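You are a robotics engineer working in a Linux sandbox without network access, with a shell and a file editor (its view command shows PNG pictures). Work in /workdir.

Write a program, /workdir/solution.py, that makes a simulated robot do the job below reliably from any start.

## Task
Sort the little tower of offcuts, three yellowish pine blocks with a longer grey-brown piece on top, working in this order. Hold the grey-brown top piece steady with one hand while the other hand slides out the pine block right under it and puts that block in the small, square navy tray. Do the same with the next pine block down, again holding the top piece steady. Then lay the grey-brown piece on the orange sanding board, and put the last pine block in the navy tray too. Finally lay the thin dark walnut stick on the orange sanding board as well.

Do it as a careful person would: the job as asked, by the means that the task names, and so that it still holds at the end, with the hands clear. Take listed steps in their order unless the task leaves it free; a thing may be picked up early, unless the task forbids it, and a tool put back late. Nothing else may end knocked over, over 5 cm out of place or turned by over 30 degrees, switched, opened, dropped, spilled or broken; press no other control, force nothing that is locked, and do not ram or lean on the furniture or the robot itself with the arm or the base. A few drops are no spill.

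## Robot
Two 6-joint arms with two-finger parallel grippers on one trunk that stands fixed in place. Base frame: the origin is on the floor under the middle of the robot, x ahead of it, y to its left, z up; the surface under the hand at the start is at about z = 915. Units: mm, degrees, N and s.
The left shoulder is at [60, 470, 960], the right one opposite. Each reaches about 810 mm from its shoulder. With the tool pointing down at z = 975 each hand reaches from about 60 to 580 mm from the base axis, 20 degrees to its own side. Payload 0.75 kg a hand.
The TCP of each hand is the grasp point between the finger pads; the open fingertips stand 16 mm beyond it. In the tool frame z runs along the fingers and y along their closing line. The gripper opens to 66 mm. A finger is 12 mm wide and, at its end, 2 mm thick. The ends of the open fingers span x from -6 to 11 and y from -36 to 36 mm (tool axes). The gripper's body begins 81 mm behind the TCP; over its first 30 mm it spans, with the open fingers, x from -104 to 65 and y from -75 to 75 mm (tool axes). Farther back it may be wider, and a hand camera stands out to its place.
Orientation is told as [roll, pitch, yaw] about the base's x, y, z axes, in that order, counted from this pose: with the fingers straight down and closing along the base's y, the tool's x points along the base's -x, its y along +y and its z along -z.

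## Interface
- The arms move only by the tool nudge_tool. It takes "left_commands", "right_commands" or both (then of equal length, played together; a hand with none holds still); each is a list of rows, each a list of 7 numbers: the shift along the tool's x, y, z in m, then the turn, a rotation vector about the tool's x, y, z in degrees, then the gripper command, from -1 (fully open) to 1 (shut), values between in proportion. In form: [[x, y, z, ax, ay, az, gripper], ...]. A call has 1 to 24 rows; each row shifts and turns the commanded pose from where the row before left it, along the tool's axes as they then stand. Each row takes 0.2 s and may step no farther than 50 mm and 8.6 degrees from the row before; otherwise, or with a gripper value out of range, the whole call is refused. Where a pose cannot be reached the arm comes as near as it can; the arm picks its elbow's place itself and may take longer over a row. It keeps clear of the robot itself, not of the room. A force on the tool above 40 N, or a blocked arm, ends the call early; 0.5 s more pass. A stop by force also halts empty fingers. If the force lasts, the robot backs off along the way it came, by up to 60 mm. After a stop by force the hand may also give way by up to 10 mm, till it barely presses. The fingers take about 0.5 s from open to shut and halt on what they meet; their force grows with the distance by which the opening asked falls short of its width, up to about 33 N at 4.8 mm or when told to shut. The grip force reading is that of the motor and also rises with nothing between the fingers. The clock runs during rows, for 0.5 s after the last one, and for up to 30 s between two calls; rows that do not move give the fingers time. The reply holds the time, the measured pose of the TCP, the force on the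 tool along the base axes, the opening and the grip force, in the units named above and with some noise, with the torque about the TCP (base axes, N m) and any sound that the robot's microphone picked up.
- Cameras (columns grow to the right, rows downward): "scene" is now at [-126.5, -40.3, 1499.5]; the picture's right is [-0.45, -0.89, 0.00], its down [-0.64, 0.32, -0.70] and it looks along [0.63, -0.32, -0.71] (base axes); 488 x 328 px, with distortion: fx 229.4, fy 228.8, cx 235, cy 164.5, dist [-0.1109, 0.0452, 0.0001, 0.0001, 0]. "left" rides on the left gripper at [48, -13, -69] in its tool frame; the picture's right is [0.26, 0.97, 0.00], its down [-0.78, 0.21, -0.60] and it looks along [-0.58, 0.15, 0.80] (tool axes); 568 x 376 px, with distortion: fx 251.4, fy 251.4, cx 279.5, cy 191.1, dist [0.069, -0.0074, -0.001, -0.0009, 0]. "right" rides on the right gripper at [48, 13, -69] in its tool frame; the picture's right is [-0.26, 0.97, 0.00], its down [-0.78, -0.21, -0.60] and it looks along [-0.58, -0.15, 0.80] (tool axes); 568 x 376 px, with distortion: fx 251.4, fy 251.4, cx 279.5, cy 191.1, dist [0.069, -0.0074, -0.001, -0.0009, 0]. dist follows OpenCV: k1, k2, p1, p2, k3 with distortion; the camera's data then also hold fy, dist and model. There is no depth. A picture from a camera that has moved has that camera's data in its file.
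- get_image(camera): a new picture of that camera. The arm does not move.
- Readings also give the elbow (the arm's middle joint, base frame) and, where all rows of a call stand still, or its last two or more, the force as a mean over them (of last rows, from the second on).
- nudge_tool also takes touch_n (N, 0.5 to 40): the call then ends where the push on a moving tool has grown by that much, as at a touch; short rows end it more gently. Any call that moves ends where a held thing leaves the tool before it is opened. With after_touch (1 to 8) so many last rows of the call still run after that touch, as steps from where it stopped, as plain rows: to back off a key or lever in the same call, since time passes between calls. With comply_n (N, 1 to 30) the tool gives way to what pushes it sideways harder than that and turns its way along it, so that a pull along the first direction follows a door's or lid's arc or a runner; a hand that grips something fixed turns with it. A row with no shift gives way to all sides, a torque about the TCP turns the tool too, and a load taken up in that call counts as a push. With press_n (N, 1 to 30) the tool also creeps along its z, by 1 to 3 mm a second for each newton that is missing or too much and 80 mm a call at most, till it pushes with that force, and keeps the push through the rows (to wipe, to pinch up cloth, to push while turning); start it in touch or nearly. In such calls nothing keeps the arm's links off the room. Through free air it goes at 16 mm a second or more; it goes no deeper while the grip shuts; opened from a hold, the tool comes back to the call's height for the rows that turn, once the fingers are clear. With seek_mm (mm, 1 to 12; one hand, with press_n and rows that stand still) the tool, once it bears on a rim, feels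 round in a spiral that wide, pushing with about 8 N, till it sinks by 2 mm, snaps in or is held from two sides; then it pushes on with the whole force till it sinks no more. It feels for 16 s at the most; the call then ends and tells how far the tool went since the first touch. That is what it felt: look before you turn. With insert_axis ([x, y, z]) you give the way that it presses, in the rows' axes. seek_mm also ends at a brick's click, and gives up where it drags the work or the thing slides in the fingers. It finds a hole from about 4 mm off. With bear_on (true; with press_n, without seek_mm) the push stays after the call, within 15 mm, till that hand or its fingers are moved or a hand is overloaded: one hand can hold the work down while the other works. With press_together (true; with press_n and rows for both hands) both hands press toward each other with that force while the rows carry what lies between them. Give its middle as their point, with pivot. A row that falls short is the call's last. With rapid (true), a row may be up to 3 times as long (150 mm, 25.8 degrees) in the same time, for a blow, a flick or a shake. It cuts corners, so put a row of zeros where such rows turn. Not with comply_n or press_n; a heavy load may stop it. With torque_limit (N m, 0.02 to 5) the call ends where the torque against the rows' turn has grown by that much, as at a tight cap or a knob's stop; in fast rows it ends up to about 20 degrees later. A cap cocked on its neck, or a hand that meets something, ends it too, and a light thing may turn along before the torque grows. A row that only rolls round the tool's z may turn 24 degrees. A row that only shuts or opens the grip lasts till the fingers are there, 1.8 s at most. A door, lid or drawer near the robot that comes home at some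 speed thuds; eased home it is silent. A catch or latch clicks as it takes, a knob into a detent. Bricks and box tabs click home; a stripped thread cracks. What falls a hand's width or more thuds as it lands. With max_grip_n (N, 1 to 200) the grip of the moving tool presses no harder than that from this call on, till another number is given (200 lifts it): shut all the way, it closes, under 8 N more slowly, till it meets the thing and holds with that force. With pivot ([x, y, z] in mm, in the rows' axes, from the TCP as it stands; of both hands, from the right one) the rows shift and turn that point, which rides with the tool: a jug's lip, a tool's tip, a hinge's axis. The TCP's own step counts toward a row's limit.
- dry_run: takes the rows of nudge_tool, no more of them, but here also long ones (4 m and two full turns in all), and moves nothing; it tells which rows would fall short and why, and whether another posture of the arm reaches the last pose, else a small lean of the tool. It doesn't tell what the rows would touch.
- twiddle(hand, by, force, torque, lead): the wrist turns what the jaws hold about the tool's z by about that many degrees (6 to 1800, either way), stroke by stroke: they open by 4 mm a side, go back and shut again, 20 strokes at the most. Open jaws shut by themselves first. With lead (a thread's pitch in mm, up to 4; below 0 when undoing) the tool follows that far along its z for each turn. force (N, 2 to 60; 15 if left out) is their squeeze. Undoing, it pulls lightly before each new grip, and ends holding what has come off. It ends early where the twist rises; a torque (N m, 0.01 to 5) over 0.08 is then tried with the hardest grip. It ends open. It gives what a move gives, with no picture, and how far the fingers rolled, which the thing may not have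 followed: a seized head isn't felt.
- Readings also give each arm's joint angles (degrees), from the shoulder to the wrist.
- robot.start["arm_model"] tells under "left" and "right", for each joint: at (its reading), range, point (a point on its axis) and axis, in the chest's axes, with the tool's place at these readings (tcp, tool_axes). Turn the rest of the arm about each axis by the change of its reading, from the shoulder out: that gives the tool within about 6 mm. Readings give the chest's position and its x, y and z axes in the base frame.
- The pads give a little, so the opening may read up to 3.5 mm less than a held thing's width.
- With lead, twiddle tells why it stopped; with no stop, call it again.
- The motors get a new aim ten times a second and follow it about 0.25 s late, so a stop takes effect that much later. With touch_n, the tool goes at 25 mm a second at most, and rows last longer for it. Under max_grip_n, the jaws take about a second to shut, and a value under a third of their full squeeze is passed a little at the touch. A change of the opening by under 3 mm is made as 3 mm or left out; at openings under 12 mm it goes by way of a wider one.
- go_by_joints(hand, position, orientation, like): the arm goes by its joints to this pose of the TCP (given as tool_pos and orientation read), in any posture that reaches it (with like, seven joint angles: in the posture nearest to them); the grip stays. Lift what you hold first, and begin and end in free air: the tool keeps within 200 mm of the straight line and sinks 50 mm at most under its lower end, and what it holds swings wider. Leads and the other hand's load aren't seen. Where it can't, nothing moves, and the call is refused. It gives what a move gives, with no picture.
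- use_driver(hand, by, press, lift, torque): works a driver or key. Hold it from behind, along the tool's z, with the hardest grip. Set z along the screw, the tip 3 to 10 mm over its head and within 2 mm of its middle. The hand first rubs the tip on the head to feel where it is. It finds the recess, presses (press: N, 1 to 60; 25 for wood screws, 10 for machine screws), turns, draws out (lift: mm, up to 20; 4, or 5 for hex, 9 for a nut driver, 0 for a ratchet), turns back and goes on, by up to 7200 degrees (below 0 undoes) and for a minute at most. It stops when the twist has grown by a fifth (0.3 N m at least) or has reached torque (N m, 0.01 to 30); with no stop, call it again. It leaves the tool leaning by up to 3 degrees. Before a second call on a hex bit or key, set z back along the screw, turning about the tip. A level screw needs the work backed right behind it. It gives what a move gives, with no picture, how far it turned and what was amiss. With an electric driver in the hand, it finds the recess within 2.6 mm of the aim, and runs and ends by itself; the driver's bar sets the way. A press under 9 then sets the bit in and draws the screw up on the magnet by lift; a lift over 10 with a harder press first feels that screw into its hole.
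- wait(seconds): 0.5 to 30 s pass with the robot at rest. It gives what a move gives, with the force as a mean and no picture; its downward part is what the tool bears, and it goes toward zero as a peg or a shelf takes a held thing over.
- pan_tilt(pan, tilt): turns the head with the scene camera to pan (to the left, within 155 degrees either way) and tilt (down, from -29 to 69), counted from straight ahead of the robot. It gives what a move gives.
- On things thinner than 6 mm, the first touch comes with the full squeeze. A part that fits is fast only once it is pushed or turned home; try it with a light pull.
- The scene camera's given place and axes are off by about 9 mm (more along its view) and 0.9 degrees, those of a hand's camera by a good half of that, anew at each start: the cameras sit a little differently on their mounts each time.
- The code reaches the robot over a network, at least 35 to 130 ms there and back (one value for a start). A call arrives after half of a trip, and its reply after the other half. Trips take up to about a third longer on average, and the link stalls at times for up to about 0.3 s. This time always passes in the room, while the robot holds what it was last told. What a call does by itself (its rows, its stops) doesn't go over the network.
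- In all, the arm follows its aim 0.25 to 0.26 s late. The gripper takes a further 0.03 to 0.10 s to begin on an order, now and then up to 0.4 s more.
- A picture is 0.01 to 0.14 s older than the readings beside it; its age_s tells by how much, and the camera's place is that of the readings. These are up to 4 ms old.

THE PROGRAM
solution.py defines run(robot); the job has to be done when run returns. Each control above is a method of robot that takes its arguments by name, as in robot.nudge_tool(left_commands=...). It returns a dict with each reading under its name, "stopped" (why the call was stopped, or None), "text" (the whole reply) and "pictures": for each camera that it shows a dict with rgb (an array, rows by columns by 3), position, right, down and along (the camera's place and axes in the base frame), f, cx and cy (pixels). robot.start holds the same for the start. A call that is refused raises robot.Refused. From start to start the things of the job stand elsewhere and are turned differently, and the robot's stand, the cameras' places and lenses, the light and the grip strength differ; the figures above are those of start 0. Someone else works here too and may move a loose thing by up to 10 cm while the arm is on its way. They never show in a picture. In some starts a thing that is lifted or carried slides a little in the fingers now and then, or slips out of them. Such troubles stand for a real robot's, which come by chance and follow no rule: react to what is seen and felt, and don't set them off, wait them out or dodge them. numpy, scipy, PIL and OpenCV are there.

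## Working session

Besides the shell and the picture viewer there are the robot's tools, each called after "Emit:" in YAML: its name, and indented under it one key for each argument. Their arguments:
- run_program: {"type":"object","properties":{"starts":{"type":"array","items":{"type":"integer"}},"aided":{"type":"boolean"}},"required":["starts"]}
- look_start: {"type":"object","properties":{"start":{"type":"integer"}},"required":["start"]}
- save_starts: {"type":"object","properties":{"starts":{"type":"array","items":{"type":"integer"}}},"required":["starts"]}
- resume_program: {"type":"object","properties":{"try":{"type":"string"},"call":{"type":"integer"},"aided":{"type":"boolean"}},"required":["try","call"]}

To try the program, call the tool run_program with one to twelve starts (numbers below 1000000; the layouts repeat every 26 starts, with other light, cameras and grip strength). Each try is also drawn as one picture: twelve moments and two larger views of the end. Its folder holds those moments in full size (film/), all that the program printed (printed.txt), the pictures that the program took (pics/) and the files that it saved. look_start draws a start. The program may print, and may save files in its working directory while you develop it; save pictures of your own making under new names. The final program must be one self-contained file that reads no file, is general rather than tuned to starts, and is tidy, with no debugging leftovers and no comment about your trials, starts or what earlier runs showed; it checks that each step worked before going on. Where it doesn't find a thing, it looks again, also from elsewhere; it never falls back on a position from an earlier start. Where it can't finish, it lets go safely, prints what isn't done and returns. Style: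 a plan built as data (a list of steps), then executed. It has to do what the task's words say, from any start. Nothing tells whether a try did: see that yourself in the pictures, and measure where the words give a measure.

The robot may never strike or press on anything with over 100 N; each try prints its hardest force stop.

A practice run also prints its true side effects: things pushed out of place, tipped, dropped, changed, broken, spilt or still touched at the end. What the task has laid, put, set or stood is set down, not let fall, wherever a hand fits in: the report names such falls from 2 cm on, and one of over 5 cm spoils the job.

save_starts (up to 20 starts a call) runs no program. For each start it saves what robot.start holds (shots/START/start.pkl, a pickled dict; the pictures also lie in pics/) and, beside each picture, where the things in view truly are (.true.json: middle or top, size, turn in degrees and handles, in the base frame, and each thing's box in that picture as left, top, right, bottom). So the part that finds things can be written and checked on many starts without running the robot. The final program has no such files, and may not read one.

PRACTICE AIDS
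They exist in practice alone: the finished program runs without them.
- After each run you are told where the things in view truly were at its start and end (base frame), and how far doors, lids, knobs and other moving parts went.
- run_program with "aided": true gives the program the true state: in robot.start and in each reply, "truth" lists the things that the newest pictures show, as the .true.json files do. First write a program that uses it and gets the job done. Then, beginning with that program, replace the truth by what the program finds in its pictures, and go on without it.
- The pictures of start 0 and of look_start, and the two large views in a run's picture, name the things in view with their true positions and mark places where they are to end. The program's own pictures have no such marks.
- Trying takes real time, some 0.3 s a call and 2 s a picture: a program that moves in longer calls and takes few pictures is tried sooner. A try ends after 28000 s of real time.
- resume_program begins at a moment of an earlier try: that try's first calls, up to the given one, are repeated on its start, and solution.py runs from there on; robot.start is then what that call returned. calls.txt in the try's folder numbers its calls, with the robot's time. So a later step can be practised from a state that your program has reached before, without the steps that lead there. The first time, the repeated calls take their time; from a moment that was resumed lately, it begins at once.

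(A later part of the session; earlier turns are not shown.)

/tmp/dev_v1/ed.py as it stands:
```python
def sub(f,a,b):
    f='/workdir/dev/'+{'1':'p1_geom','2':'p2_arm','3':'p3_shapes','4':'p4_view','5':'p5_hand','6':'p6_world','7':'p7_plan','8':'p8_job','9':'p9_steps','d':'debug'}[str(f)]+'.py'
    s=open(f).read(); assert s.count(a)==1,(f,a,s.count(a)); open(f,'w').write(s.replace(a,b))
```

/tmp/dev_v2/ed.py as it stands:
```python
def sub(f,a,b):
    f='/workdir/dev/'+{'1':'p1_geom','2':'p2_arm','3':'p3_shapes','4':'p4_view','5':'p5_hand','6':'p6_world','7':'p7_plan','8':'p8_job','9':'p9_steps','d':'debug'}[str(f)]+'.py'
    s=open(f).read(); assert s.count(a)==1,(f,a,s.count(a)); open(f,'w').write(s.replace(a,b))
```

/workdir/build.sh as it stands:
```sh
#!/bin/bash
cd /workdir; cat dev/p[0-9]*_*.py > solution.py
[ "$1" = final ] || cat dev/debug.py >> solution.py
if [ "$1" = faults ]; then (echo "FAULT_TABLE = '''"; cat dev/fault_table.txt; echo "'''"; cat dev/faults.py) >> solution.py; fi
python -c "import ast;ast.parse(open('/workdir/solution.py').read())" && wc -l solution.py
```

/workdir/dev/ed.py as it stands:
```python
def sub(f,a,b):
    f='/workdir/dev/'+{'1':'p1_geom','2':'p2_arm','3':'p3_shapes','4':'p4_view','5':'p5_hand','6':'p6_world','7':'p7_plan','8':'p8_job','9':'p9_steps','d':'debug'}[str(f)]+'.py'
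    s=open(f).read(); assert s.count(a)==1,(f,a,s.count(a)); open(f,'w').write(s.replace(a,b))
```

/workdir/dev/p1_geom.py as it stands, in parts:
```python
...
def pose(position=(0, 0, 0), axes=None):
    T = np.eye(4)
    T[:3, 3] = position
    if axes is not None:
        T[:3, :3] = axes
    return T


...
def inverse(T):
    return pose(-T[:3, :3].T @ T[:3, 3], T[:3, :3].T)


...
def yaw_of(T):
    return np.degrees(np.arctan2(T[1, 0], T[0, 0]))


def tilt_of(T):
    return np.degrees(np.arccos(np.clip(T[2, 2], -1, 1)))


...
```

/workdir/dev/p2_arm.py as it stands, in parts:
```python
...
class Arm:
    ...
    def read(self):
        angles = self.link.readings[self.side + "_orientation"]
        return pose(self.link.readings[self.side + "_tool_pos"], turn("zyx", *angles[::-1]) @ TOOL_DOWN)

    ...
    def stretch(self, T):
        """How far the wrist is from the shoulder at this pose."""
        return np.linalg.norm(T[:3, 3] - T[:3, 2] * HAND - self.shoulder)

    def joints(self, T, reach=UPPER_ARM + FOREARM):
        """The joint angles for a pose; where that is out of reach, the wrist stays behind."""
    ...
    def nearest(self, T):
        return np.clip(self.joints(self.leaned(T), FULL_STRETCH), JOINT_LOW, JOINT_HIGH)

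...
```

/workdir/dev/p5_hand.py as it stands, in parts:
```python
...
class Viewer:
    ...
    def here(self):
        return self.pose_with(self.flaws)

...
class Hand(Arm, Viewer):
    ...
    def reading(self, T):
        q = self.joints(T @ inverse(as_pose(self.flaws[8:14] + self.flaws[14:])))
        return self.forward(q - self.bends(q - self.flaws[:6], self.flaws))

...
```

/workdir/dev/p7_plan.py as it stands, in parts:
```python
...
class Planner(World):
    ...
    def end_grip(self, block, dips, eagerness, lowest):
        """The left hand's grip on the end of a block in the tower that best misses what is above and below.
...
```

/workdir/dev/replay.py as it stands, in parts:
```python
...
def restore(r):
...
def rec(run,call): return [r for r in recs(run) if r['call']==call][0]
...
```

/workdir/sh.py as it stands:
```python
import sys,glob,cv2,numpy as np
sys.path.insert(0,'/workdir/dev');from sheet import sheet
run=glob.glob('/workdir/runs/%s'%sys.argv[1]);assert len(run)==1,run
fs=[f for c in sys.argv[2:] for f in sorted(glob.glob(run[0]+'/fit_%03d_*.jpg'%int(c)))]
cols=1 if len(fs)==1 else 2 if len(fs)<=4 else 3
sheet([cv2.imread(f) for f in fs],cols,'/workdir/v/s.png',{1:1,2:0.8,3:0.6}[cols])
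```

```bash
cd /workdir; sed -n '64,125p' runs/017_start1/log.txt | cut -c1-215; awk '$1>=45 && $1<=61' runs/017_start1/moves.txt | cut -c1-170; python sh.py 017_start1 51 57 88 92
```

```text
[134 212s]   spot worth 4.4 [531.5 127.1 944.7] h-24.1 d69.8 r0.0 drop 5
[138 218s]    held top pine block ['0.93'] moved [-0.1 -0.1  0.6] [-0.1 -0.2  0.1] w 29.0
[138 218s]  look l navy tray  n2 q0.90 s1.03 nav0.90/89 corr 0.7 0.1 | err nav[ 2.7 -2.2  0.5] y0.7 top[ 2.1 -2.6  0.4] y0.0
[138 218s]   spot worth 3.9 [531.7 127.  944.1] h-24.2 d70.0 r0.1 drop 5
[141 225s]    held top pine block ['0.92'] moved [-0.3 -0.1  0.4] [-0.1  0.4  0. ] w 29.0
[141 225s]  look l navy tray  n2 q0.98 s1.35 nav0.98/110 corr 1.3 0.2 | err nav[ 2.3 -1.8  0.5] y0.6 top[ 2.7 -2.6 -1.9] y0.7
[146 233s]   touch_down   above goal [-0.6  0.1  1.4] beyond -1.0
[152 242s]  look l navy tray  n1 q0.94 s1.19 nav0.92/166 top0.98/90 corr 0.8 0.1 | err nav[ 2.6 -1.3  0.5] y0.5 top[ 3.  -1.4 -0.9] y0.1
[152 242s] == nip middle pine block
[156 250s]  look l middle pine block  n1 q0.93 s1.13 bot0.00/0 gre0.92/59 mid0.96/38 corr 1.7 0.3 | err bot[ 3. -4.  0.] y0.3 gre[ 2.7 -4.9  1.1] y0.3 mid[ 2.6 -1.7  0.5] y0.8
[156 250s] == steady middle pine block
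[160 254s]    held grey-brown piece ['0.79', '0.79', '0.45'] moved [-0.2  0.  -1.6] [-0.3  0.8  0. ] w 38.9
[160 254s]  look r bottom pine block  n6 q0.64 s0.63 bot0.67/49 mid0.37/5 corr 0.4 0.0 | err bot[ 3.  -3.9 -0. ] y0.2 gre[ 2.7 -4.2 -0.4] y0.5
[166 262s]    held grey-brown piece ['0.78', '0.78', '0.44'] moved [-0.1  0.  -0. ] [-0.2 -0.1 -0. ] w 38.9
[166 262s]  look r bottom pine block  n6 q0.73 s0.69 bot0.72/42 mid0.75/7 corr 0.2 0.0 | err bot[ 3.  -3.9 -0. ] y0.2 gre[ 3.  -3.6 -0.3] y0.5
[169 268s]  look l middle pine block  n1 q0.89 s0.97 bot0.97/34 gre0.84/80 mid0.92/33 corr 0.9 0.3 | err bot[ 3.1 -4.  -0. ] y0.3 gre[ 3.1 -2.6  0.7] y0.5 mid[ 2.4 -1.9  0.5] y0.8
[175 274s]  look l middle pine block  n1 q0.82 s0.89 bot0.91/41 gre0.75/106 mid0.93/39 corr 0.1 0.1 | err bot[ 3.1 -4.  -0. ] y0.3 gre[ 3.2 -2.5  0.1] y0.4 mid[ 2.5 -2.8  0.5] y0.4
[183 283s]  look l middle pine block  n1 q0.82 s0.89 bot0.92/42 gre0.74/108 mid0.92/39 corr 0.2 0.0 | err bot[ 3.1 -4.  -0. ] y0.2 gre[ 3.4 -2.5  0.7] y0.4 mid[ 2.6 -3.3  0.5] y0.3
[191 291s]  look l middle pine block  n1 q0.81 s0.88 bot0.95/42 gre0.71/109 mid0.94/39 corr 0.1 0.0 | err bot[ 3.2 -3.9 -0. ] y0.2 gre[ 3.6 -2.7  0.2] y0.4 mid[ 2.6 -3.2  0.5] y0.2
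[191 291s]   close_in left middle pine block     off [ 0.1 -0.4  0.4] [ 0.2 -0.4  1.2]
[192 293s]   clasp left middle pine block w 29.0 hand [372.4  98.7 945.4] h-88.5 d28.3 r0.3
[199 302s]  look l middle pine block  n1 q0.84 s0.91 bot0.78/18 gre0.78/61 mid0.96/37 corr 0.3 0.1 | err bot[ 3.2 -3.9 -0. ] y0.2 gre[ 3.6 -2.6  0.4] y0.4 mid[ 3.3 -4.   0.5] y0.4
[199 302s] == slide_out middle pine block
[200 302s]  look l middle pine block  n1 q0.83 s0.90 bot0.81/19 gre0.76/61 mid0.94/37 corr 0.1 0.1 | err bot[ 3.3 -3.8 -0. ] y0.2 gre[ 3.6 -2.5  0.3] y0.4 mid[ 3.3 -4.4  0.5] y0.4
[201 306s] == steady middle pine block
[204 308s]    held grey-brown piece ['0.81', '0.81', '0.81'] moved [ 1.2  0.  -0.2] [-0.3 -0.5 -0. ] w 38.9
[204 308s]  look r bottom pine block  n4 q0.80 s0.80 bot0.80/55 mid0.00/0 corr 1.0 0.1 | err bot[ 3.1 -4.   0. ] y0.2 gre[ 3.  -4.2  0.5] y0.0
[209 313s]    held grey-brown piece ['0.82', '0.82', '0.82'] moved [0.1 0.  0. ] [-0.1 -0.  -0. ] w 38.9
[209 313s]  look r bottom pine block  n4 q0.82 s0.86 bot0.82/55 mid0.00/0 corr 0.7 0.1 | err bot[ 3.2 -3.9  0. ] y0.2 gre[ 3.8 -3.7  1.3] y-0.3
[213 318s]  look l middle pine block  n1 q0.87 s0.99 bot0.00/0 gre0.83/70 mid0.90/103 corr 1.6 0.3 | err bot[ 3.2 -3.8  0. ] y0.3 gre[ 3.  -3.3  2.1] y0.7 mid[ 3.7 -7.1  0.3] y0.3
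[217 322s]  look l middle pine block  n6 q0.62 s0.69 bot0.30/30 gre0.84/86 mid0.14/18 corr 0.2 0.1 | err bot[ -4.2 -95.6   0. ] y74.9 gre[ 3.  -3.5  1.2] y0.7 mid[ -29.5 -119.9    0.4] y75.0
[217 322s] TROUBLE in close_in left middle pine block     : the middle pine block has moved
[217 322s] == take_stock
[220 330s] == steady middle pine block
[228 342s]    held grey-brown piece ['0.70', '0.70', '0.70'] moved [ 0.4 -0.  -0.3] [-0.5 -0.5 -0. ] w 38.9
[228 342s]  look r bottom pine block FAILED n9 q0.11 s0.12 bot0.00/64 mid0.21/72 corr 0.5 0.1 | err bot[ -4.2 -95.6   0. ] y74.9 gre[ 2.5 -5.4  2.3] y0.7
[235 353s]    held grey-brown piece ['0.72', '0.72', '0.72'] moved [ 0.1 -0.3  0.2] [-0.3  0.1  0.3] w 38.9
[235 353s]  look r bottom pine block  n9 q0.72 s0.82 bot0.63/31 mid0.83/23 corr 2.0 0.8 | err bot[-20.5  43.3   0. ] y3.4 gre[ 2.2 -5.6  4.7] y1.4
[244 372s]    held grey-brown piece ['0.78', '0.78', '0.78'] moved [ 0.7 -0.3 -1.2] [-0.6 -1.9  1.1] w 39.1
[244 372s]  look r bottom pine block  n7 q0.79 s0.66 bot0.84/27 mid0.74/48 corr 0.3 0.2 | err bot[4.2 3.4 0. ] y0.6 gre[ 4.4 -3.5  1.8] y-0.5
[244 372s] == take_stock
[247 379s] == steady middle pine block
[255 388s]    held grey-brown piece ['0.79', '0.79', '0.43'] moved [ 0.3 -0.3 -0. ] [ 0.  -0.   0.6] w 39.3
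[255 388s]  look r bottom pine block  n6 q0.86 s0.88 bot0.93/44 mid0.02/3 corr 0.6 0.0 | err bot[ 3.6 -4.   0. ] y0.2 gre[ 3.4 -4.4  1.5] y-0.0
[263 398s]    held grey-brown piece ['0.77', '0.77', '0.45'] moved [ 0.  -0.1  0.1] [-0.2 -0.   0.1] w 39.3
[263 398s]  look r bottom pine block  n4 q0.88 s0.88 bot0.88/56 mid0.00/0 corr 0.4 0.0 | err bot[ 3.7 -4.   0. ] y0.1 gre[ 3.8 -3.9  1.8] y0.1
[266 402s]    held grey-brown piece ['0.77', '0.77', '0.43'] moved [-0.1 -0.1  0. ] [0.1 0.  0. ] w 39.3
[266 402s]  look r bottom pine block  n4 q0.90 s0.88 bot0.90/54 mid0.00/0 corr 0.3 0.0 | err bot[ 3.5 -4.1  0. ] y0.1 gre[ 3.2 -4.   1.5] y0.3
[266 402s] == slide_out middle pine block
[271 408s]  look l middle pine block  n6 q0.69 s0.77 bot0.19/13 gre0.83/51 mid0.67/57 corr 1.3 0.3 | err bot[ 3.7 -4.   0. ] y0.1 gre[ 4.8 -4.7  1.4] y-1.7 mid[  1.7 -13.9   0.4] y0.6
[274 414s]  look l middle pine block FAILED n6 q0.41 s0.45 bot0.50/53 gre0.84/52 mid0.13/93 corr 0.4 0.1 | err bot[ 3.7 -4.   0. ] y0.1 gre[ 5.2 -4.1  0.9] y-1.8 mid[  1.7 -13.9   0.4] y0.6
[274 414s] TROUBLE in close_in left middle pine block     : the left camera does not show the middle pine block where it should be
[274 414s] == take_stock
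[277 422s] == find bottom pine block
[281 428s]   spot scene bottom pine block True [373.7  48.4 921. ] -91 ['0.93/0.75', '0.44/0.41', '0.43/0.40', '0.42/0.39']
[281 428s]   survey     bot[ 3.7 -1.6  0. ] y-0.9 mid[  2.1 -11.4   0.4] y-0.5 top[ 3.1 -1.2 -0.9] y0.2 gre[ 5.  -3.8  0.9] y-1.7 nav[ 2.7 -1.1  0.5] y0.5 san[ 5.8 -4.8  0. ] y-89.1 wal[ 7.6 -7.6  0. ] y0.6
[281 428s] == nip middle pine block
[287 442s]  look l middle pine block  n6 q0.64 s0.77 bot0.98/10 gre0.95/42 mid0.08/30 corr 0.3 0.2 | err bot[ 1.  72.4  0. ] y11.8 gre[ 4.7 -4.6  0.9] y-1.8 mid[-5.3 61.6  0.4] y12.2
[292 450s]  look l middle pine block FAILED n6 q0.43 s0.51 bot0.17/19 gre0.85/39 mid0.17/45 corr 0.2 0.0 | err bot[ 1.  72.4  0. ] y11.8 gre[ 4.6 -5.6  0. ] y-1.7 mid[-5.3 61.6  0.4] y12.2
[292 450s] TROUBLE in nip middle pine block : the left camera does not show the middle pine block where it should be
[292 450s] == take_stock
[293 453s] == find bottom pine block
46 78.8 left nudge_tool 10 [373.9 124.1 972.8] h-89.9 d24.9 r0.2 aim-read [ 3.3 -3.1  7. ] w 46.0 F [-10.3, 8.6, 2.0]
47 79.7 left nudge_tool 2 [374.3 123.7 973.2] h-89.9 d24.7 r0.6 aim-read [ 1.3  0.1 11.1] w 46.0 F [0.0, -1.2, 0.1]
48 81.1 right nudge_tool 3 [373.3   3.9 981.5] h90.2 d47.1 r-0.3 aim-read [ 0.5  1.  16.1] w 51.9 F [1.6, 1.8, -1.2]
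49 82.4 right nudge_tool 3 [373.2   3.9 981.7] h90.2 d47.1 r-0.3 aim-read [ 0.6  1.  15.9] w 38.9 F [1.9, 1.5, 0.1]
50 83.4 left nudge_tool 2 [374.9 124.2 974.2] h-89.9 d24.7 r0.6 aim-read [ 3.3 -0.4  9.5] w 46.0 F [-9.4, 2.7, -1.6]
52 85.5 left nudge_tool 6 [372.8 105.1 953.6] h-89.8 d25.0 r0.4 aim-read [ 3.5 -2.4  7.4] w 46.0 F [-10.4, 9.1, 1.5]
53 86.7 left nudge_tool 3 [372.9 106.4 954.4] h-89.9 d24.8 r-0.1 aim-read [ 1.8  0.1 10.9] w 46.0 F [-2.6, -1.0, -0.1]
54 87.8 left nudge_tool 3 [372.9 106.4 954.4] h-89.8 d24.8 r-0.1 aim-read [ 0.9 -1.5  9.8] w 46.0 F [0.4, 1.5, -0.4]
55 89.0 left nudge_tool 3 [372.9 106.  952.9] h-89.8 d25.3 r0.2 aim-read [ 0.3 -1.4 10.2] w 46.0 F [2.9, 0.1, -1.0]
56 89.9 left nudge_tool 2 [373.2 105.7 953.4] h-89.7 d25.2 r0.1 aim-read [ 1.2 -0.4 10.7] w 46.0 F [6.1, -2.8, -0.6]
58 91.6 left nudge_tool 3 [373.3 105.6 953. ] h-89.6 d25.2 r-0.0 aim-read [ 1.3 -0.5 10.8] w 35.5 F [1.9, -1.3, 0.2]
60 94.5 left nudge_tool 3 [373.3 105.6 952.9] h-89.5 d25.3 r0.1 aim-read [ 1.2 -0.5 10.9] w 44.3 F [1.3, -0.2, -1.1]
61 97.0 left nudge_tool 10 [371.8 141.  976.1] h-89.6 d25.6 r-0.2 aim-read [-0.2  1.8 14.9] w 44.3 F [10.8, -6.7, -5.1]
```

View /workdir/v/s.png

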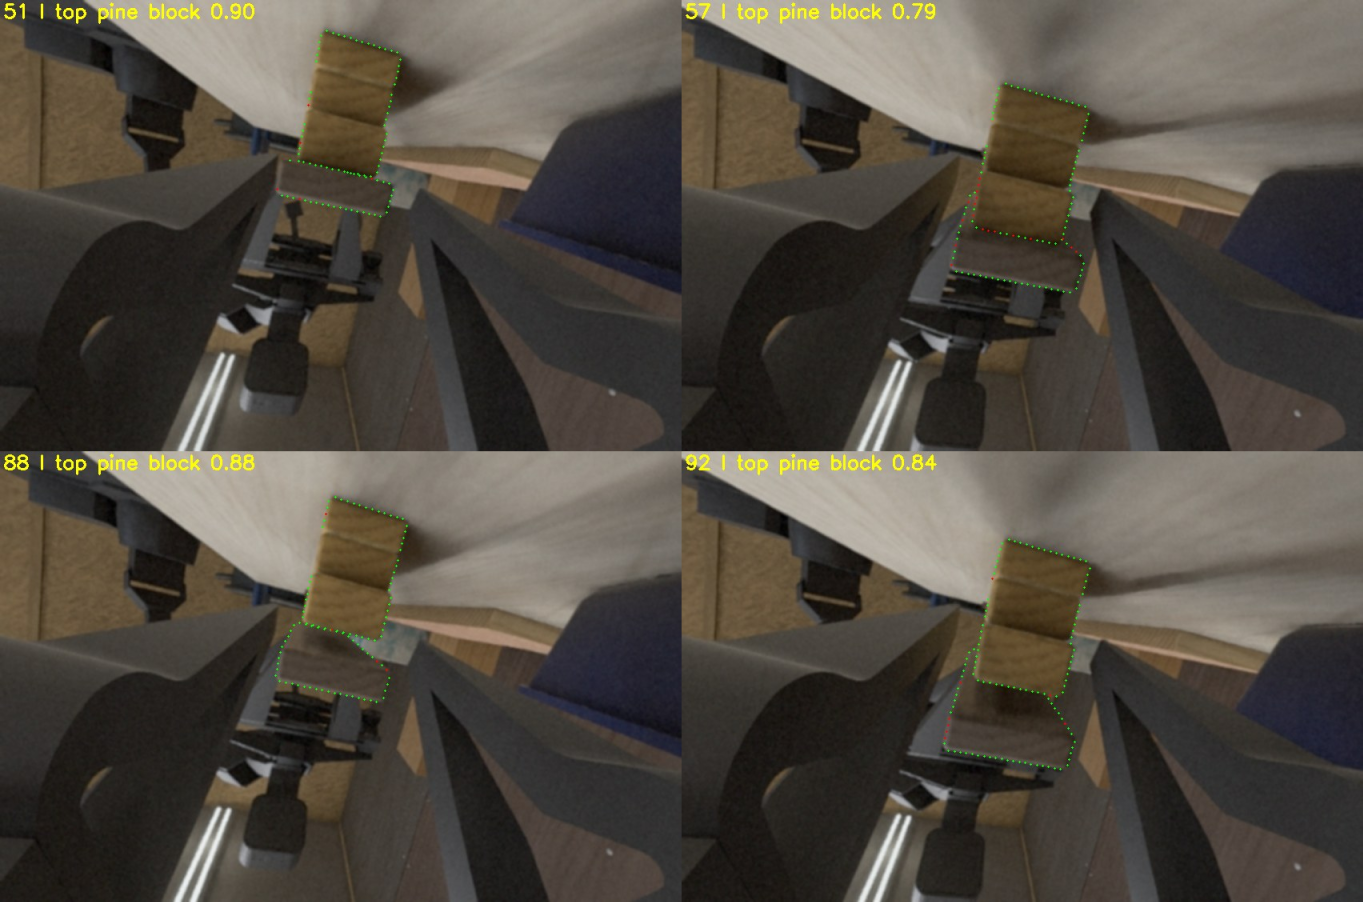

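```bash
cd /workdir; awk '$1>=199 && $1<=220' runs/017_start1/moves.txt | cut -c1-170; python sh.py 017_start1 200 213 217 271 274 287
```

```text
201 305.5 left nudge_tool 8 [373.1 140.7 969.7] h-90.5 d49.9 r0.2 aim-read [ 1.1 -3.3  7.1] w 50.0 F [-11.8, 8.7, -3.0]
202 306.7 right nudge_tool 3 [373.6   1.8 985.1] h90.0 d44.2 r-0.3 aim-read [ 1.4  1.4 17.6] w 38.9 F [-4.8, -5.0, -3.5]
203 307.6 right nudge_tool 2 [373.7   1.9 985.4] h90.1 d44.1 r-0.3 aim-read [ 1.1  1.4 17.5] w 38.9 F [-3.9, -4.7, -3.9]
205 309.8 right nudge_tool 3 [374.1   3.5 986.2] h89.8 d44.3 r-0.8 aim-read [ 0.3  2.1 17.1] w 38.9 F [2.6, 0.2, -1.3]
206 310.9 right nudge_tool 3 [373.3   3.3 986.1] h89.9 d44.4 r-0.7 aim-read [ 0.4  0.6 16.6] w 38.9 F [3.0, 4.8, -0.8]
207 312.1 right nudge_tool 3 [373.5   2.9 985.7] h89.8 d44.5 r-0.6 aim-read [ 1.4  0.9 17.1] w 38.9 F [1.3, 0.6, -1.1]
208 313.1 right nudge_tool 2 [373.6   2.9 985.8] h89.7 d44.5 r-0.7 aim-read [ 1.1  1.3 17.3] w 38.9 F [1.1, 0.7, -1.5]
210 315.5 left nudge_tool 5 [373.8 122.4 961.3] h-89.7 d49.3 r-0.2 aim-read [ 2.1 -4.   7.1] w 50.0 F [-10.8, 10.4, -1.1]
211 316.7 left nudge_tool 3 [374.  124.3 959.6] h-89.7 d50.0 r-0.2 aim-read [-1.  -1.  11.2] w 50.0 F [3.9, -2.2, -1.9]
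212 317.6 left nudge_tool 2 [373.8 124.3 959.6] h-89.8 d50.1 r-0.2 aim-read [ 0.6 -1.7 11.6] w 50.0 F [2.5, -1.5, -1.1]
214 319.6 left nudge_tool 5 [374.7 110.6 947.4] h-86.5 d47.2 r-2.7 aim-read [-0.6 -1.3  1.5] w 50.0 F [4.3, -1.1, 5.9]
215 320.8 left nudge_tool 3 [375.6 111.5 946.5] h-86.1 d47.6 r-2.6 aim-read [ 2.3 -2.  12.4] w 50.0 F [0.2, 1.4, -2.6]
216 321.7 left nudge_tool 2 [375.7 111.5 946.6] h-86.0 d47.6 r-2.6 aim-read [ 1.1 -2.1 12.2] w 50.0 F [5.5, -2.7, -0.1]
219 327.5 left nudge_tool 3 [374.6 111.3 946.8] h-86.2 d47.6 r-2.7 aim-read [ 2.1 -2.  11.8] w 58.8 F [-4.8, 3.4, -2.5]
220 330.0 left nudge_tool 10 [371.5 145.8 972.8] h-86.3 d47.2 r-2.6 aim-read [-0.6  1.4 14.1] w 58.8 F [12.5, -9.9, -2.6]
```

View /workdir/v/s.png

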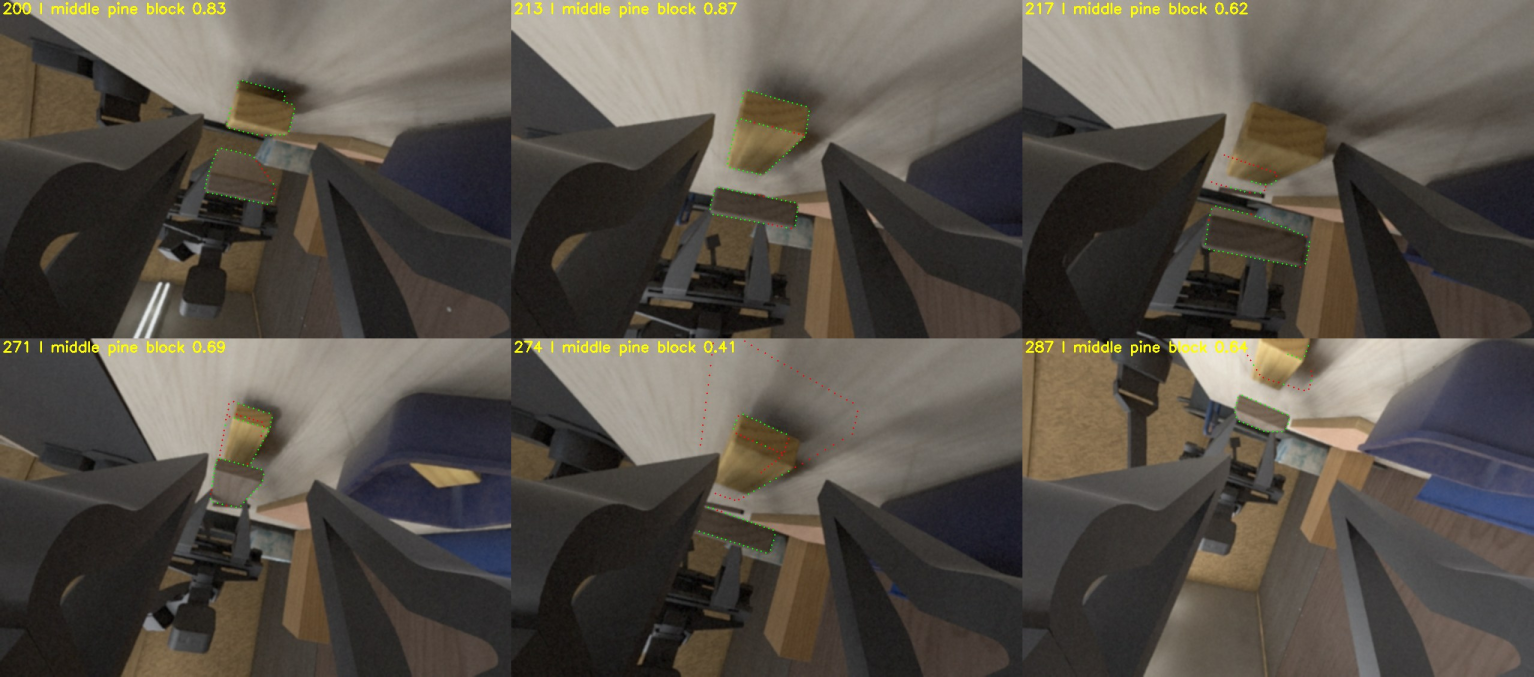

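```bash
cd /workdir; ./build.sh; cat dev/ld.py; python - <<'E'
import pickle,numpy as np
np.set_printoptions(precision=2,suppress=True,linewidth=200)
for r in pickle.load(open('runs/017_start1/joints.pkl','rb')):
    if 208<=r['call']<=220 and r['side']=='left': print(r['call'],r['q'],'aim-q',r['aim']-r['q'],'learned',r['learned'].round(1).tolist())
E
sed -n '210,217p' runs/017_start1/calls.txt | cut -c1-300
```

```text
2006 solution.py
import sys,pickle,glob,os
sys.path.insert(0,'/workdir/dev')
from sheet import *
for f in sorted(glob.glob('/workdir/dev/p[0-9]*_*.py')): exec(compile(open(f).read(),f,'exec'))
np.set_printoptions(precision=1,suppress=True,linewidth=200)
def zoom(view,pts,good=None,k=3,box=None,text='',gamma=0.7):
    im=(255*(view.rgb/255.)**gamma).astype('uint8')
    if box is None:
        c=(pts.min(0)+pts.max(0))/2;box=(int(np.clip(c[0]-100,0,view.size[0]-200)),int(np.clip(c[1]-75,0,view.size[1]-150)),200,150)
    x0,y0,w,h=box
    im=cv2.resize(im[y0:y0+h,x0:x0+w],None,fx=k,fy=k,interpolation=cv2.INTER_CUBIC)
    for i,p in enumerate(pts):
        c=(0,255,0) if good is None or good[i]>0.4 else (255,0,0)
        cv2.circle(im,(int((p[0]-x0+.5)*k),int((p[1]-y0+.5)*k)),1,c,-1)
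    return lab(im,text)

def things_of(truth):
    out=[]
    for t in truth:
        c={'grey offcut':'grey','pine offcut':'pine','orange sanding board':'orange','short walnut trim':'walnut','small navy tray':'navy'}.get(t['name'])
        if c and 'size' in t:
            th=Thing(t['name'],c,t['size'] if c!='navy' else (130,120,55),shape=TrayShape() if c=='navy' else None); p=np.array(t.get('centre',t.get('top')),float); p[2]=np.mean(t.get('foot_top_z',(915,970))); th.rest=flat_pose(*p,t['yaw']); out.append(th)
    return out
def overlay(f,k=1.8,text='',box=None):
    sk,pr=f.sketch(3.5)
    if len(sk.points)<1: return zoom(f.view,np.array([[284,188]]),k=k,text=text+' none',box=box)
    px=pr(f.change[None])[0];off,st=f.view.edges(px,sk.normals,2)
    return zoom(f.view,px,(np.abs(off)<1.3)&(st>.4),k=k,text=text+' %.2f'%f.overall,box=box)
210 [-35.98  10.14 106.22 -42.92  48.    80.24] aim-q [-0.2  -0.26 -0.75 -0.35 -0.13 -0.38] learned [[-0.2, -0.1, -0.0, -0.2, -0.2, -0.3], [-0.1, -0.1, 0.1, 0.2, -0.1, -0.1]]
211 [-35.96  10.18 106.18 -41.99  48.14  79.65] aim-q [-0.11 -1.28 -0.22  0.05  0.38 -0.22] learned [[-0.1, -0.1, 0.0, -0.0, 0.0, -0.2], [-0.1, -0.1, 0.1, 0.2, -0.0, -0.1]]
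212 [-36.01  10.14 106.2  -41.83  48.11  79.57] aim-q [-0.04 -1.19 -0.29 -0.33  0.06  0.04] learned [[-0.1, -0.1, 0.0, -0.0, 0.1, -0.1], [-0.1, -0.1, 0.1, 0.1, 0.1, -0.0]]
214 [-36.98  12.52 106.95 -47.43  44.75  80.26] aim-q [-0.1  -0.12  0.05 -0.47 -0.09  0.05] learned [[-0.1, -0.1, 0.0, -0.0, 0.1, -0.1], [-0.1, -0.1, 0.1, 0.1, 0.1, -0.0]]
215 [-37.    12.54 106.91 -46.8   44.52  79.55] aim-q [-0.02 -1.23 -0.31 -0.36 -0.29  0.04] learned [[-0.0, -0.1, 0.0, -0.0, 0.1, -0.1], [-0.1, -0.0, 0.0, 0.1, 0.1, -0.1]]
216 [-37.02  12.5  106.95 -46.77  44.41  79.5 ] aim-q [-0.01 -1.16 -0.38 -0.38  0.16  0.07] learned [[-0.0, -0.1, 0.0, -0.1, 0.1, 0.1], [-0.1, -0.0, 0.0, -0.2, 0.1, -0.1]]
219 [-37.03  12.46 106.92 -46.78  44.71  79.55] aim-q [ 0.   -1.12 -0.35 -0.36 -0.14  0.03] learned [[-0.0, -0.1, 0.0, -0.1, 0.1, 0.1], [-0.1, -0.0, 0.0, -0.2, 0.1, -0.1]]
220 [-32.77   6.55 109.91 -45.53  49.45  80.36] aim-q [ 0.09 -1.9  -0.12  0.45  0.42 -0.41] learned [[-0.0, -0.1, 0.0, -0.1, 0.1, 0.1], [-0.1, -0.0, 0.0, -0.2, 0.1, -0.1]]
210 315.5 s nudge_tool
211 316.7 s nudge_tool
212 317.6 s nudge_tool
213 317.7 s get_image
214 319.6 s nudge_tool
215 320.8 s nudge_tool
216 321.7 s nudge_tool
217 321.8 s get_image
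```

```bash
cd /workdir; cat > /tmp/a.py <<'E'
exec(open('/workdir/dev/replay.py').read())
for c in (199,200,213,217):
    j,h,t,loose=restore(rec('017_start1',c))
    print(c,[(x.name[:3],x.place,'yaw %.1f tilt %.1f'%(yaw_of(x.pose),tilt_of(x.pose))) for x in (j.bottom,j.middle,j.grey)])
    print(h.flaws, h.here[:3,3])
j,h,t,loose=restore(rec('017_start1',217))
g=j.end_grip(j.middle,(50,),0.12,1)
G=j.middle.pose@g[0]; print(G,g[1]); print(h.here); print(h.joints(h.reading(G)),h.nearest(h.reading(G)),h.stretch(G))
E
python /tmp/a.py
```

```text
199 [('bot', array([373.2,  46.1, 921. ]), 'yaw -89.8 tilt 0.5'), ('mid', array([372.9,  77.5, 934.5]), 'yaw -89.7 tilt 0.6'), ('gre', array([372.6,  40.1, 973.7]), 'yaw -89.6 tilt 3.5')]
[ 1.2  0.1 -0.2 -3.5 -0.2  1.9  0.3 -0.1  0.   0.  -1.2  0.1 -0.1  0.1  0.2  0.  -0.1 -0.   0.1  0. ] [372.  148.6 958. ]
200 [('bot', array([373.2,  46.1, 921. ]), 'yaw -89.8 tilt 0.8'), ('mid', array([372.3,  77. , 934.5]), 'yaw -90.6 tilt 1.6'), ('gre', array([372.6,  40.4, 973.4]), 'yaw -89.6 tilt 3.6')]
[ 1.2  0.1 -0.2 -3.5 -0.2  1.9  0.3 -0.1  0.   0.1 -1.2  0.1 -0.1  0.1  0.  -0.   0.1 -0.   0.2  0. ] [372.  148.4 958.1]
213 [('bot', array([373.2,  46.1, 921. ]), 'yaw -89.8 tilt 4.1'), ('mid', array([372.2,  76.7, 934.5]), 'yaw -90.6 tilt 5.1'), ('gre', array([374. ,  38.3, 972.6]), 'yaw -90.3 tilt 2.1')]
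[ 1.2  0.1 -0.1 -3.4 -0.2  1.9  0.3 -0.1 -0.   0.1 -1.1  0.1 -0.   0.1 -0.1 -0.2  0.1  0.   0.2  0. ] [373.8 124.3 959.6]
217 [('bot', array([373.2,  46.2, 921. ]), 'yaw -89.7 tilt 7.1'), ('mid', array([372.7,  73.9, 934.3]), 'yaw -90.7 tilt 13.3'), ('gre', array([374. ,  38.6, 973.3]), 'yaw -90.3 tilt 2.6')]
[ 1.2  0.1 -0.1 -3.5 -0.2  1.9  0.3 -0.1  0.   0.1 -1.2  0.1 -0.   0.1 -0.6 -0.1 -1.1  0.  -0.1  0. ] [375.7 111.5 946.6]
[[  0.    1.   -0.  373.1]
 [  0.8  -0.   -0.7 109.1]
 [ -0.6   0.   -0.7 945.1]
 [  0.    0.    0.    1. ]] 5.0
[[ -0.1   1.    0.  375.7]
 [  0.7   0.1  -0.7 111.5]
 [ -0.7  -0.   -0.7 946.6]
 [  0.    0.    0.    1. ]]
[-36.8  12.7 106.7 -47.4  44.9  80.1] [-36.8  12.7 106.7 -47.4  44.9  80.1] 408.4452315539772
```

```bash
cd /workdir; python - <<'E'
exec(open('/workdir/dev/ed.py').read())
sub(1,'''    return pose(-T[:3, :3].T @ T[:3, 3], T[:3, :3].T)
''','''    return np.linalg.inv(T)
''')
E
grep -A45 "#### FAKE SLIP \['slip', 'stick'" runs/017_start18/log.txt | cut -c1-200 | grep -v "held\|choose_grip"; cat runs/017_start18/printed.txt
```

```text
[402 673s] #### FAKE SLIP ['slip', 'stick', 'lay:rig:san', 0] [ 394.6 -183.2  985.9]
[404 676s] TROUBLE in lay right sanding board : the walnut stick has slipped from the right hand
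[404 676s] == take_stock
[405 677s] == note_fall right
[405 677s] == find walnut stick
[410 686s]   spot right walnut stick True [ 394.  -184.9  919.6] -50 ['0.99/1.04', '0.99/1.04', '0.99/1.04', '0.97/1.03']
[410 686s]   survey     bot[ 4.  -4.7 -0.5] y-0.5 mid[ 3.5 -4.  -0.3] y-0.0 top[ 2.9 -3.9 -0.7] y-0.9 gre[ 0.6 -7.5 -0.1] y-1.4 san[ 1.2 -7.9  0. ] y88.8 wal[-1.  -4.9 -0.4] y-1.3
[410 686s]   lodge walnut stick [ 394.  -184.9  920. ] tilt 0 host None fallen False size [110.  12.  10.]
[410 686s] == put walnut stick sanding board
[410 686s] == pick right walnut stick sanding board
[414 707s]  look r walnut stick  n1 q1.00 s1.33 wal1.00/65 corr 0.2 0.0 | err wal[-0.7 -3.3  0. ] y-0.8
[418 718s]  look r walnut stick  n1 q0.98 s1.23 wal0.98/102 corr 0.3 0.2 | err wal[-0.8 -3.5  0. ] y-0.8
[422 722s]  look r walnut stick  n1 q0.78 s0.88 wal0.78/208 corr 0.3 0.3 | err wal[-0.9 -3.9  0. ] y-0.9
[422 722s]   close_in right walnut stick    off [-0.2  0.6 -0.4] [-0.3  0.5 -0.2]
[423 724s]   clasp right walnut stick w 10.8 hand [ 397.4 -187.3  933.9] h129.9 d44.9 r0.6
[425 728s] == lay right sanding board
[425 728s]   spot worth 5.4 [ 625.  -159.2  951.9] h77.7 d44.9 r0.0 drop 0
[429 734s]  look r sanding board  n4 q0.95 s1.23 san0.95/84 corr 0.2 0.2 | err san[ 1.2 -7.9  0. ] y88.8 wal[-1.  -7.6  0.2] y-0.6
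[429 734s]   spot worth 5.4 [ 625.1 -159.5  952.1] h77.6 d44.8 r-0.1 drop 0
[432 741s]  look r sanding board  n4 q0.99 s1.24 san0.99/104 corr 0.2 0.1 | err san[ 1.2 -7.8  0. ] y88.8 wal[ 0.6 -9.7 -0.4] y-0.5
[438 750s]   touch_down   above goal [1.9 0.1 2. ] beyond 5.0
[444 758s]  look r sanding board  n1 q0.87 s1.17 san0.99/105 wal0.56/42 corr 0.2 0.0 | err san[ 1.1 -7.9  0. ] y88.8 wal[ 2.9 -8.9  0.5] y2.3
[444 758s] == clear_hands
[447 766s] END pics 78
Setback: the middle pine block has slipped from the left hand.
Setback: the walnut stick has moved.
Setback: the right camera does not show the walnut stick where it should be.
Setback: the walnut stick has moved.
Setback: the walnut stick has slipped from the right hand.
The job is done.
```

```bash
cd /workdir; grep -A30 "#### FAKE SLIP" runs/017_start17/log.txt | cut -c1-200 | grep -v "held\|choose_grip\|survey"| head -30; cat runs/017_start17/printed.txt | head -8
```

```text
[249 388s] #### FAKE SLIP ['slip', 'bottom', 'lay:lef:nav', 0] [ 588.3  232.5 1042.3]
[251 391s] TROUBLE in lay left navy tray : the bottom pine block has slipped from the left hand
[251 391s] == take_stock
[252 393s] == note_fall left
[252 393s] == find bottom pine block
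[256 397s]   spot left bottom pine block False   ['0.26/0.27', '0.28/0.25', '0.25/0.25', '0.23/0.23']
[260 403s]   spot left bottom pine block False   []
[264 409s]   spot left bottom pine block True [610.2  -6.1 938.8] -16 ['0.61/0.39', '0.35/0.34', '0.31/0.38', '0.34/0.34']
[264 409s]   lodge bottom pine block [610.2  -6.1 939. ] tilt 0 host None fallen True size [85. 30. 12.]
[264 409s] == put bottom pine block navy tray
[264 409s] == pick left bottom pine block navy tray
[268 418s]  look l bottom pine block FAILED n3 q0.32 s0.36 bot0.32/43 corr 0.0 0.0 | err bot[  11.2 -206.1   -0. ] y-33.0
[268 418s] TROUBLE in pick left bottom pine block navy tray : the left camera does not show the bottom pine block where it should be
[268 418s] == take_stock
[269 420s] == find bottom pine block
[277 436s]   spot right bottom pine block False   ['0.16/0.68', '0.15/0.46', '0.43/0.15', '0.38/0.15']
[281 443s]   spot right bottom pine block False   ['0.43/0.58', '0.52/0.42', '0.14/0.60', '0.18/0.47']
[288 462s]   spot left bottom pine block True [563.  -39.2 937.9] 74 ['0.58/0.49', '0.33/0.29', '0.44/0.19', '0.27/0.31']
[288 462s]   lodge bottom pine block [563.  -39.2 937.9] tilt 8 host None fallen True size [85. 30. 12.]
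[288 462s] == put bottom pine block navy tray
[288 462s] == pick left bottom pine block navy tray
[292 473s]  look l bottom pine block FAILED n6 q0.34 s0.52 bot0.34/50 corr 0.0 0.0 | err bot[ -36.  -239.2   -1.1] y56.6
[292 473s] TROUBLE in pick left bottom pine block navy tray : the left camera does not show the bottom pine block where it should be
[292 473s] == take_stock
[293 476s] == find bottom pine block
[300 490s]   spot right bottom pine block True [ 546.  -107.8  929.3] 75 ['0.42/0.54', '0.58/0.37', '0.18/0.63', '0.23/0.39']
Setback: the bottom pine block has slipped from the left hand.
Setback: the left camera does not show the bottom pine block where it should be.
Setback: the left camera does not show the bottom pine block where it should be.
Setback: no grip takes the bottom pine block to the navy tray.
Setback: no grip takes the bottom pine block to the navy tray.
Setback: no grip takes the bottom pine block to the navy tray.
Setback: no grip takes the bottom pine block to the navy tray.
Setback: no grip takes the bottom pine block to the navy tray.
```

```bash
cd /workdir; grep -n -B7 "TROUBLE.*walnut stick\( has m\| where\)" runs/017_start18/log.txt | cut -c1-200 | grep -v "held\|choose_grip"; python sh.py 017_start17 256 264 268
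```

```text
155-[334 513s]  look l navy tray  n1 q0.99 s1.36 nav0.99/91 bot0.99/27 corr 0.7 0.1 | err nav[ 3.3 -4.5  0.5] y-1.2 bot[ 4.  -4.7 -0.5] y-0.5
156-[334 513s] == put walnut stick sanding board
157-[336 519s] == pick right walnut stick sanding board
159-[340 533s]  look r walnut stick  n1 q0.95 s1.18 wal0.95/63 corr 2.0 0.8 | err wal[-0.4 -4.4  0. ] y-0.1
161-[345 546s]  look r walnut stick  n5 q0.94 s1.12 wal0.94/39 corr 0.2 0.0 | err wal[130.2  43.8   0. ] y-32.3
162:[345 546s] TROUBLE in close_in right walnut stick    : the walnut stick has moved
163-[345 546s] == take_stock
164-[348 554s] == put walnut stick sanding board
165-[348 554s] == pick right walnut stick sanding board
167-[354 568s]  look r walnut stick FAILED n2 q0.00 s0.00 wal0.00/0 corr 0.1 0.0 | err wal[130.2  43.8   0. ] y-32.3
168:[354 568s] TROUBLE in pick right walnut stick sanding board : the right camera does not show the walnut stick where it should be
--
174-[358 576s] == pick right walnut stick sanding board
176-[363 595s]  look r walnut stick  n1 q0.77 s0.93 wal0.77/76 corr 0.6 0.3 | err wal[ 0.4 -5.3  0. ] y-0.2
178-[367 605s]  look r walnut stick  n4 q0.62 s0.68 wal0.62/112 corr 0.9 0.2 | err wal[ 0.1 -5.6  0. ] y-0.4
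179-[371 610s]  look r walnut stick  n6 q0.69 s0.68 wal0.69/158 corr 1.7 0.2 | err wal[-0.6 -4.7  0. ] y-0.4
180-[376 617s]  look r walnut stick  n6 q0.97 s1.15 wal0.97/18 corr 0.1 0.0 | err wal[130.1  42.1   0. ] y-30.8
181:[376 617s] TROUBLE in close_in right walnut stick    : the walnut stick has moved
```

View /workdir/v/s.png

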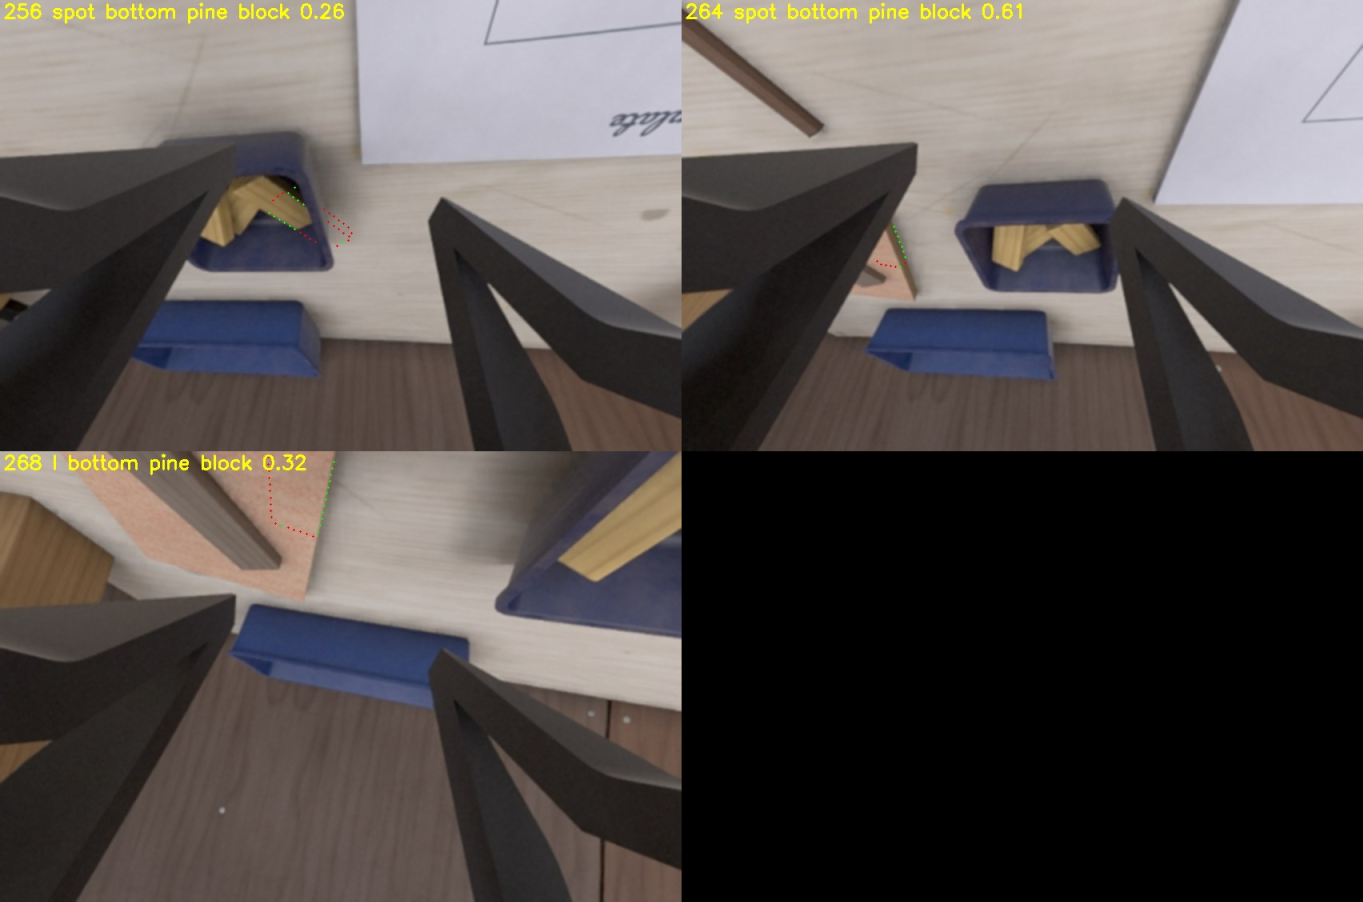

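```bash
cd /workdir; python sh.py 017_start18 340 345 363 367 371 376
```

```text
(no output)
```

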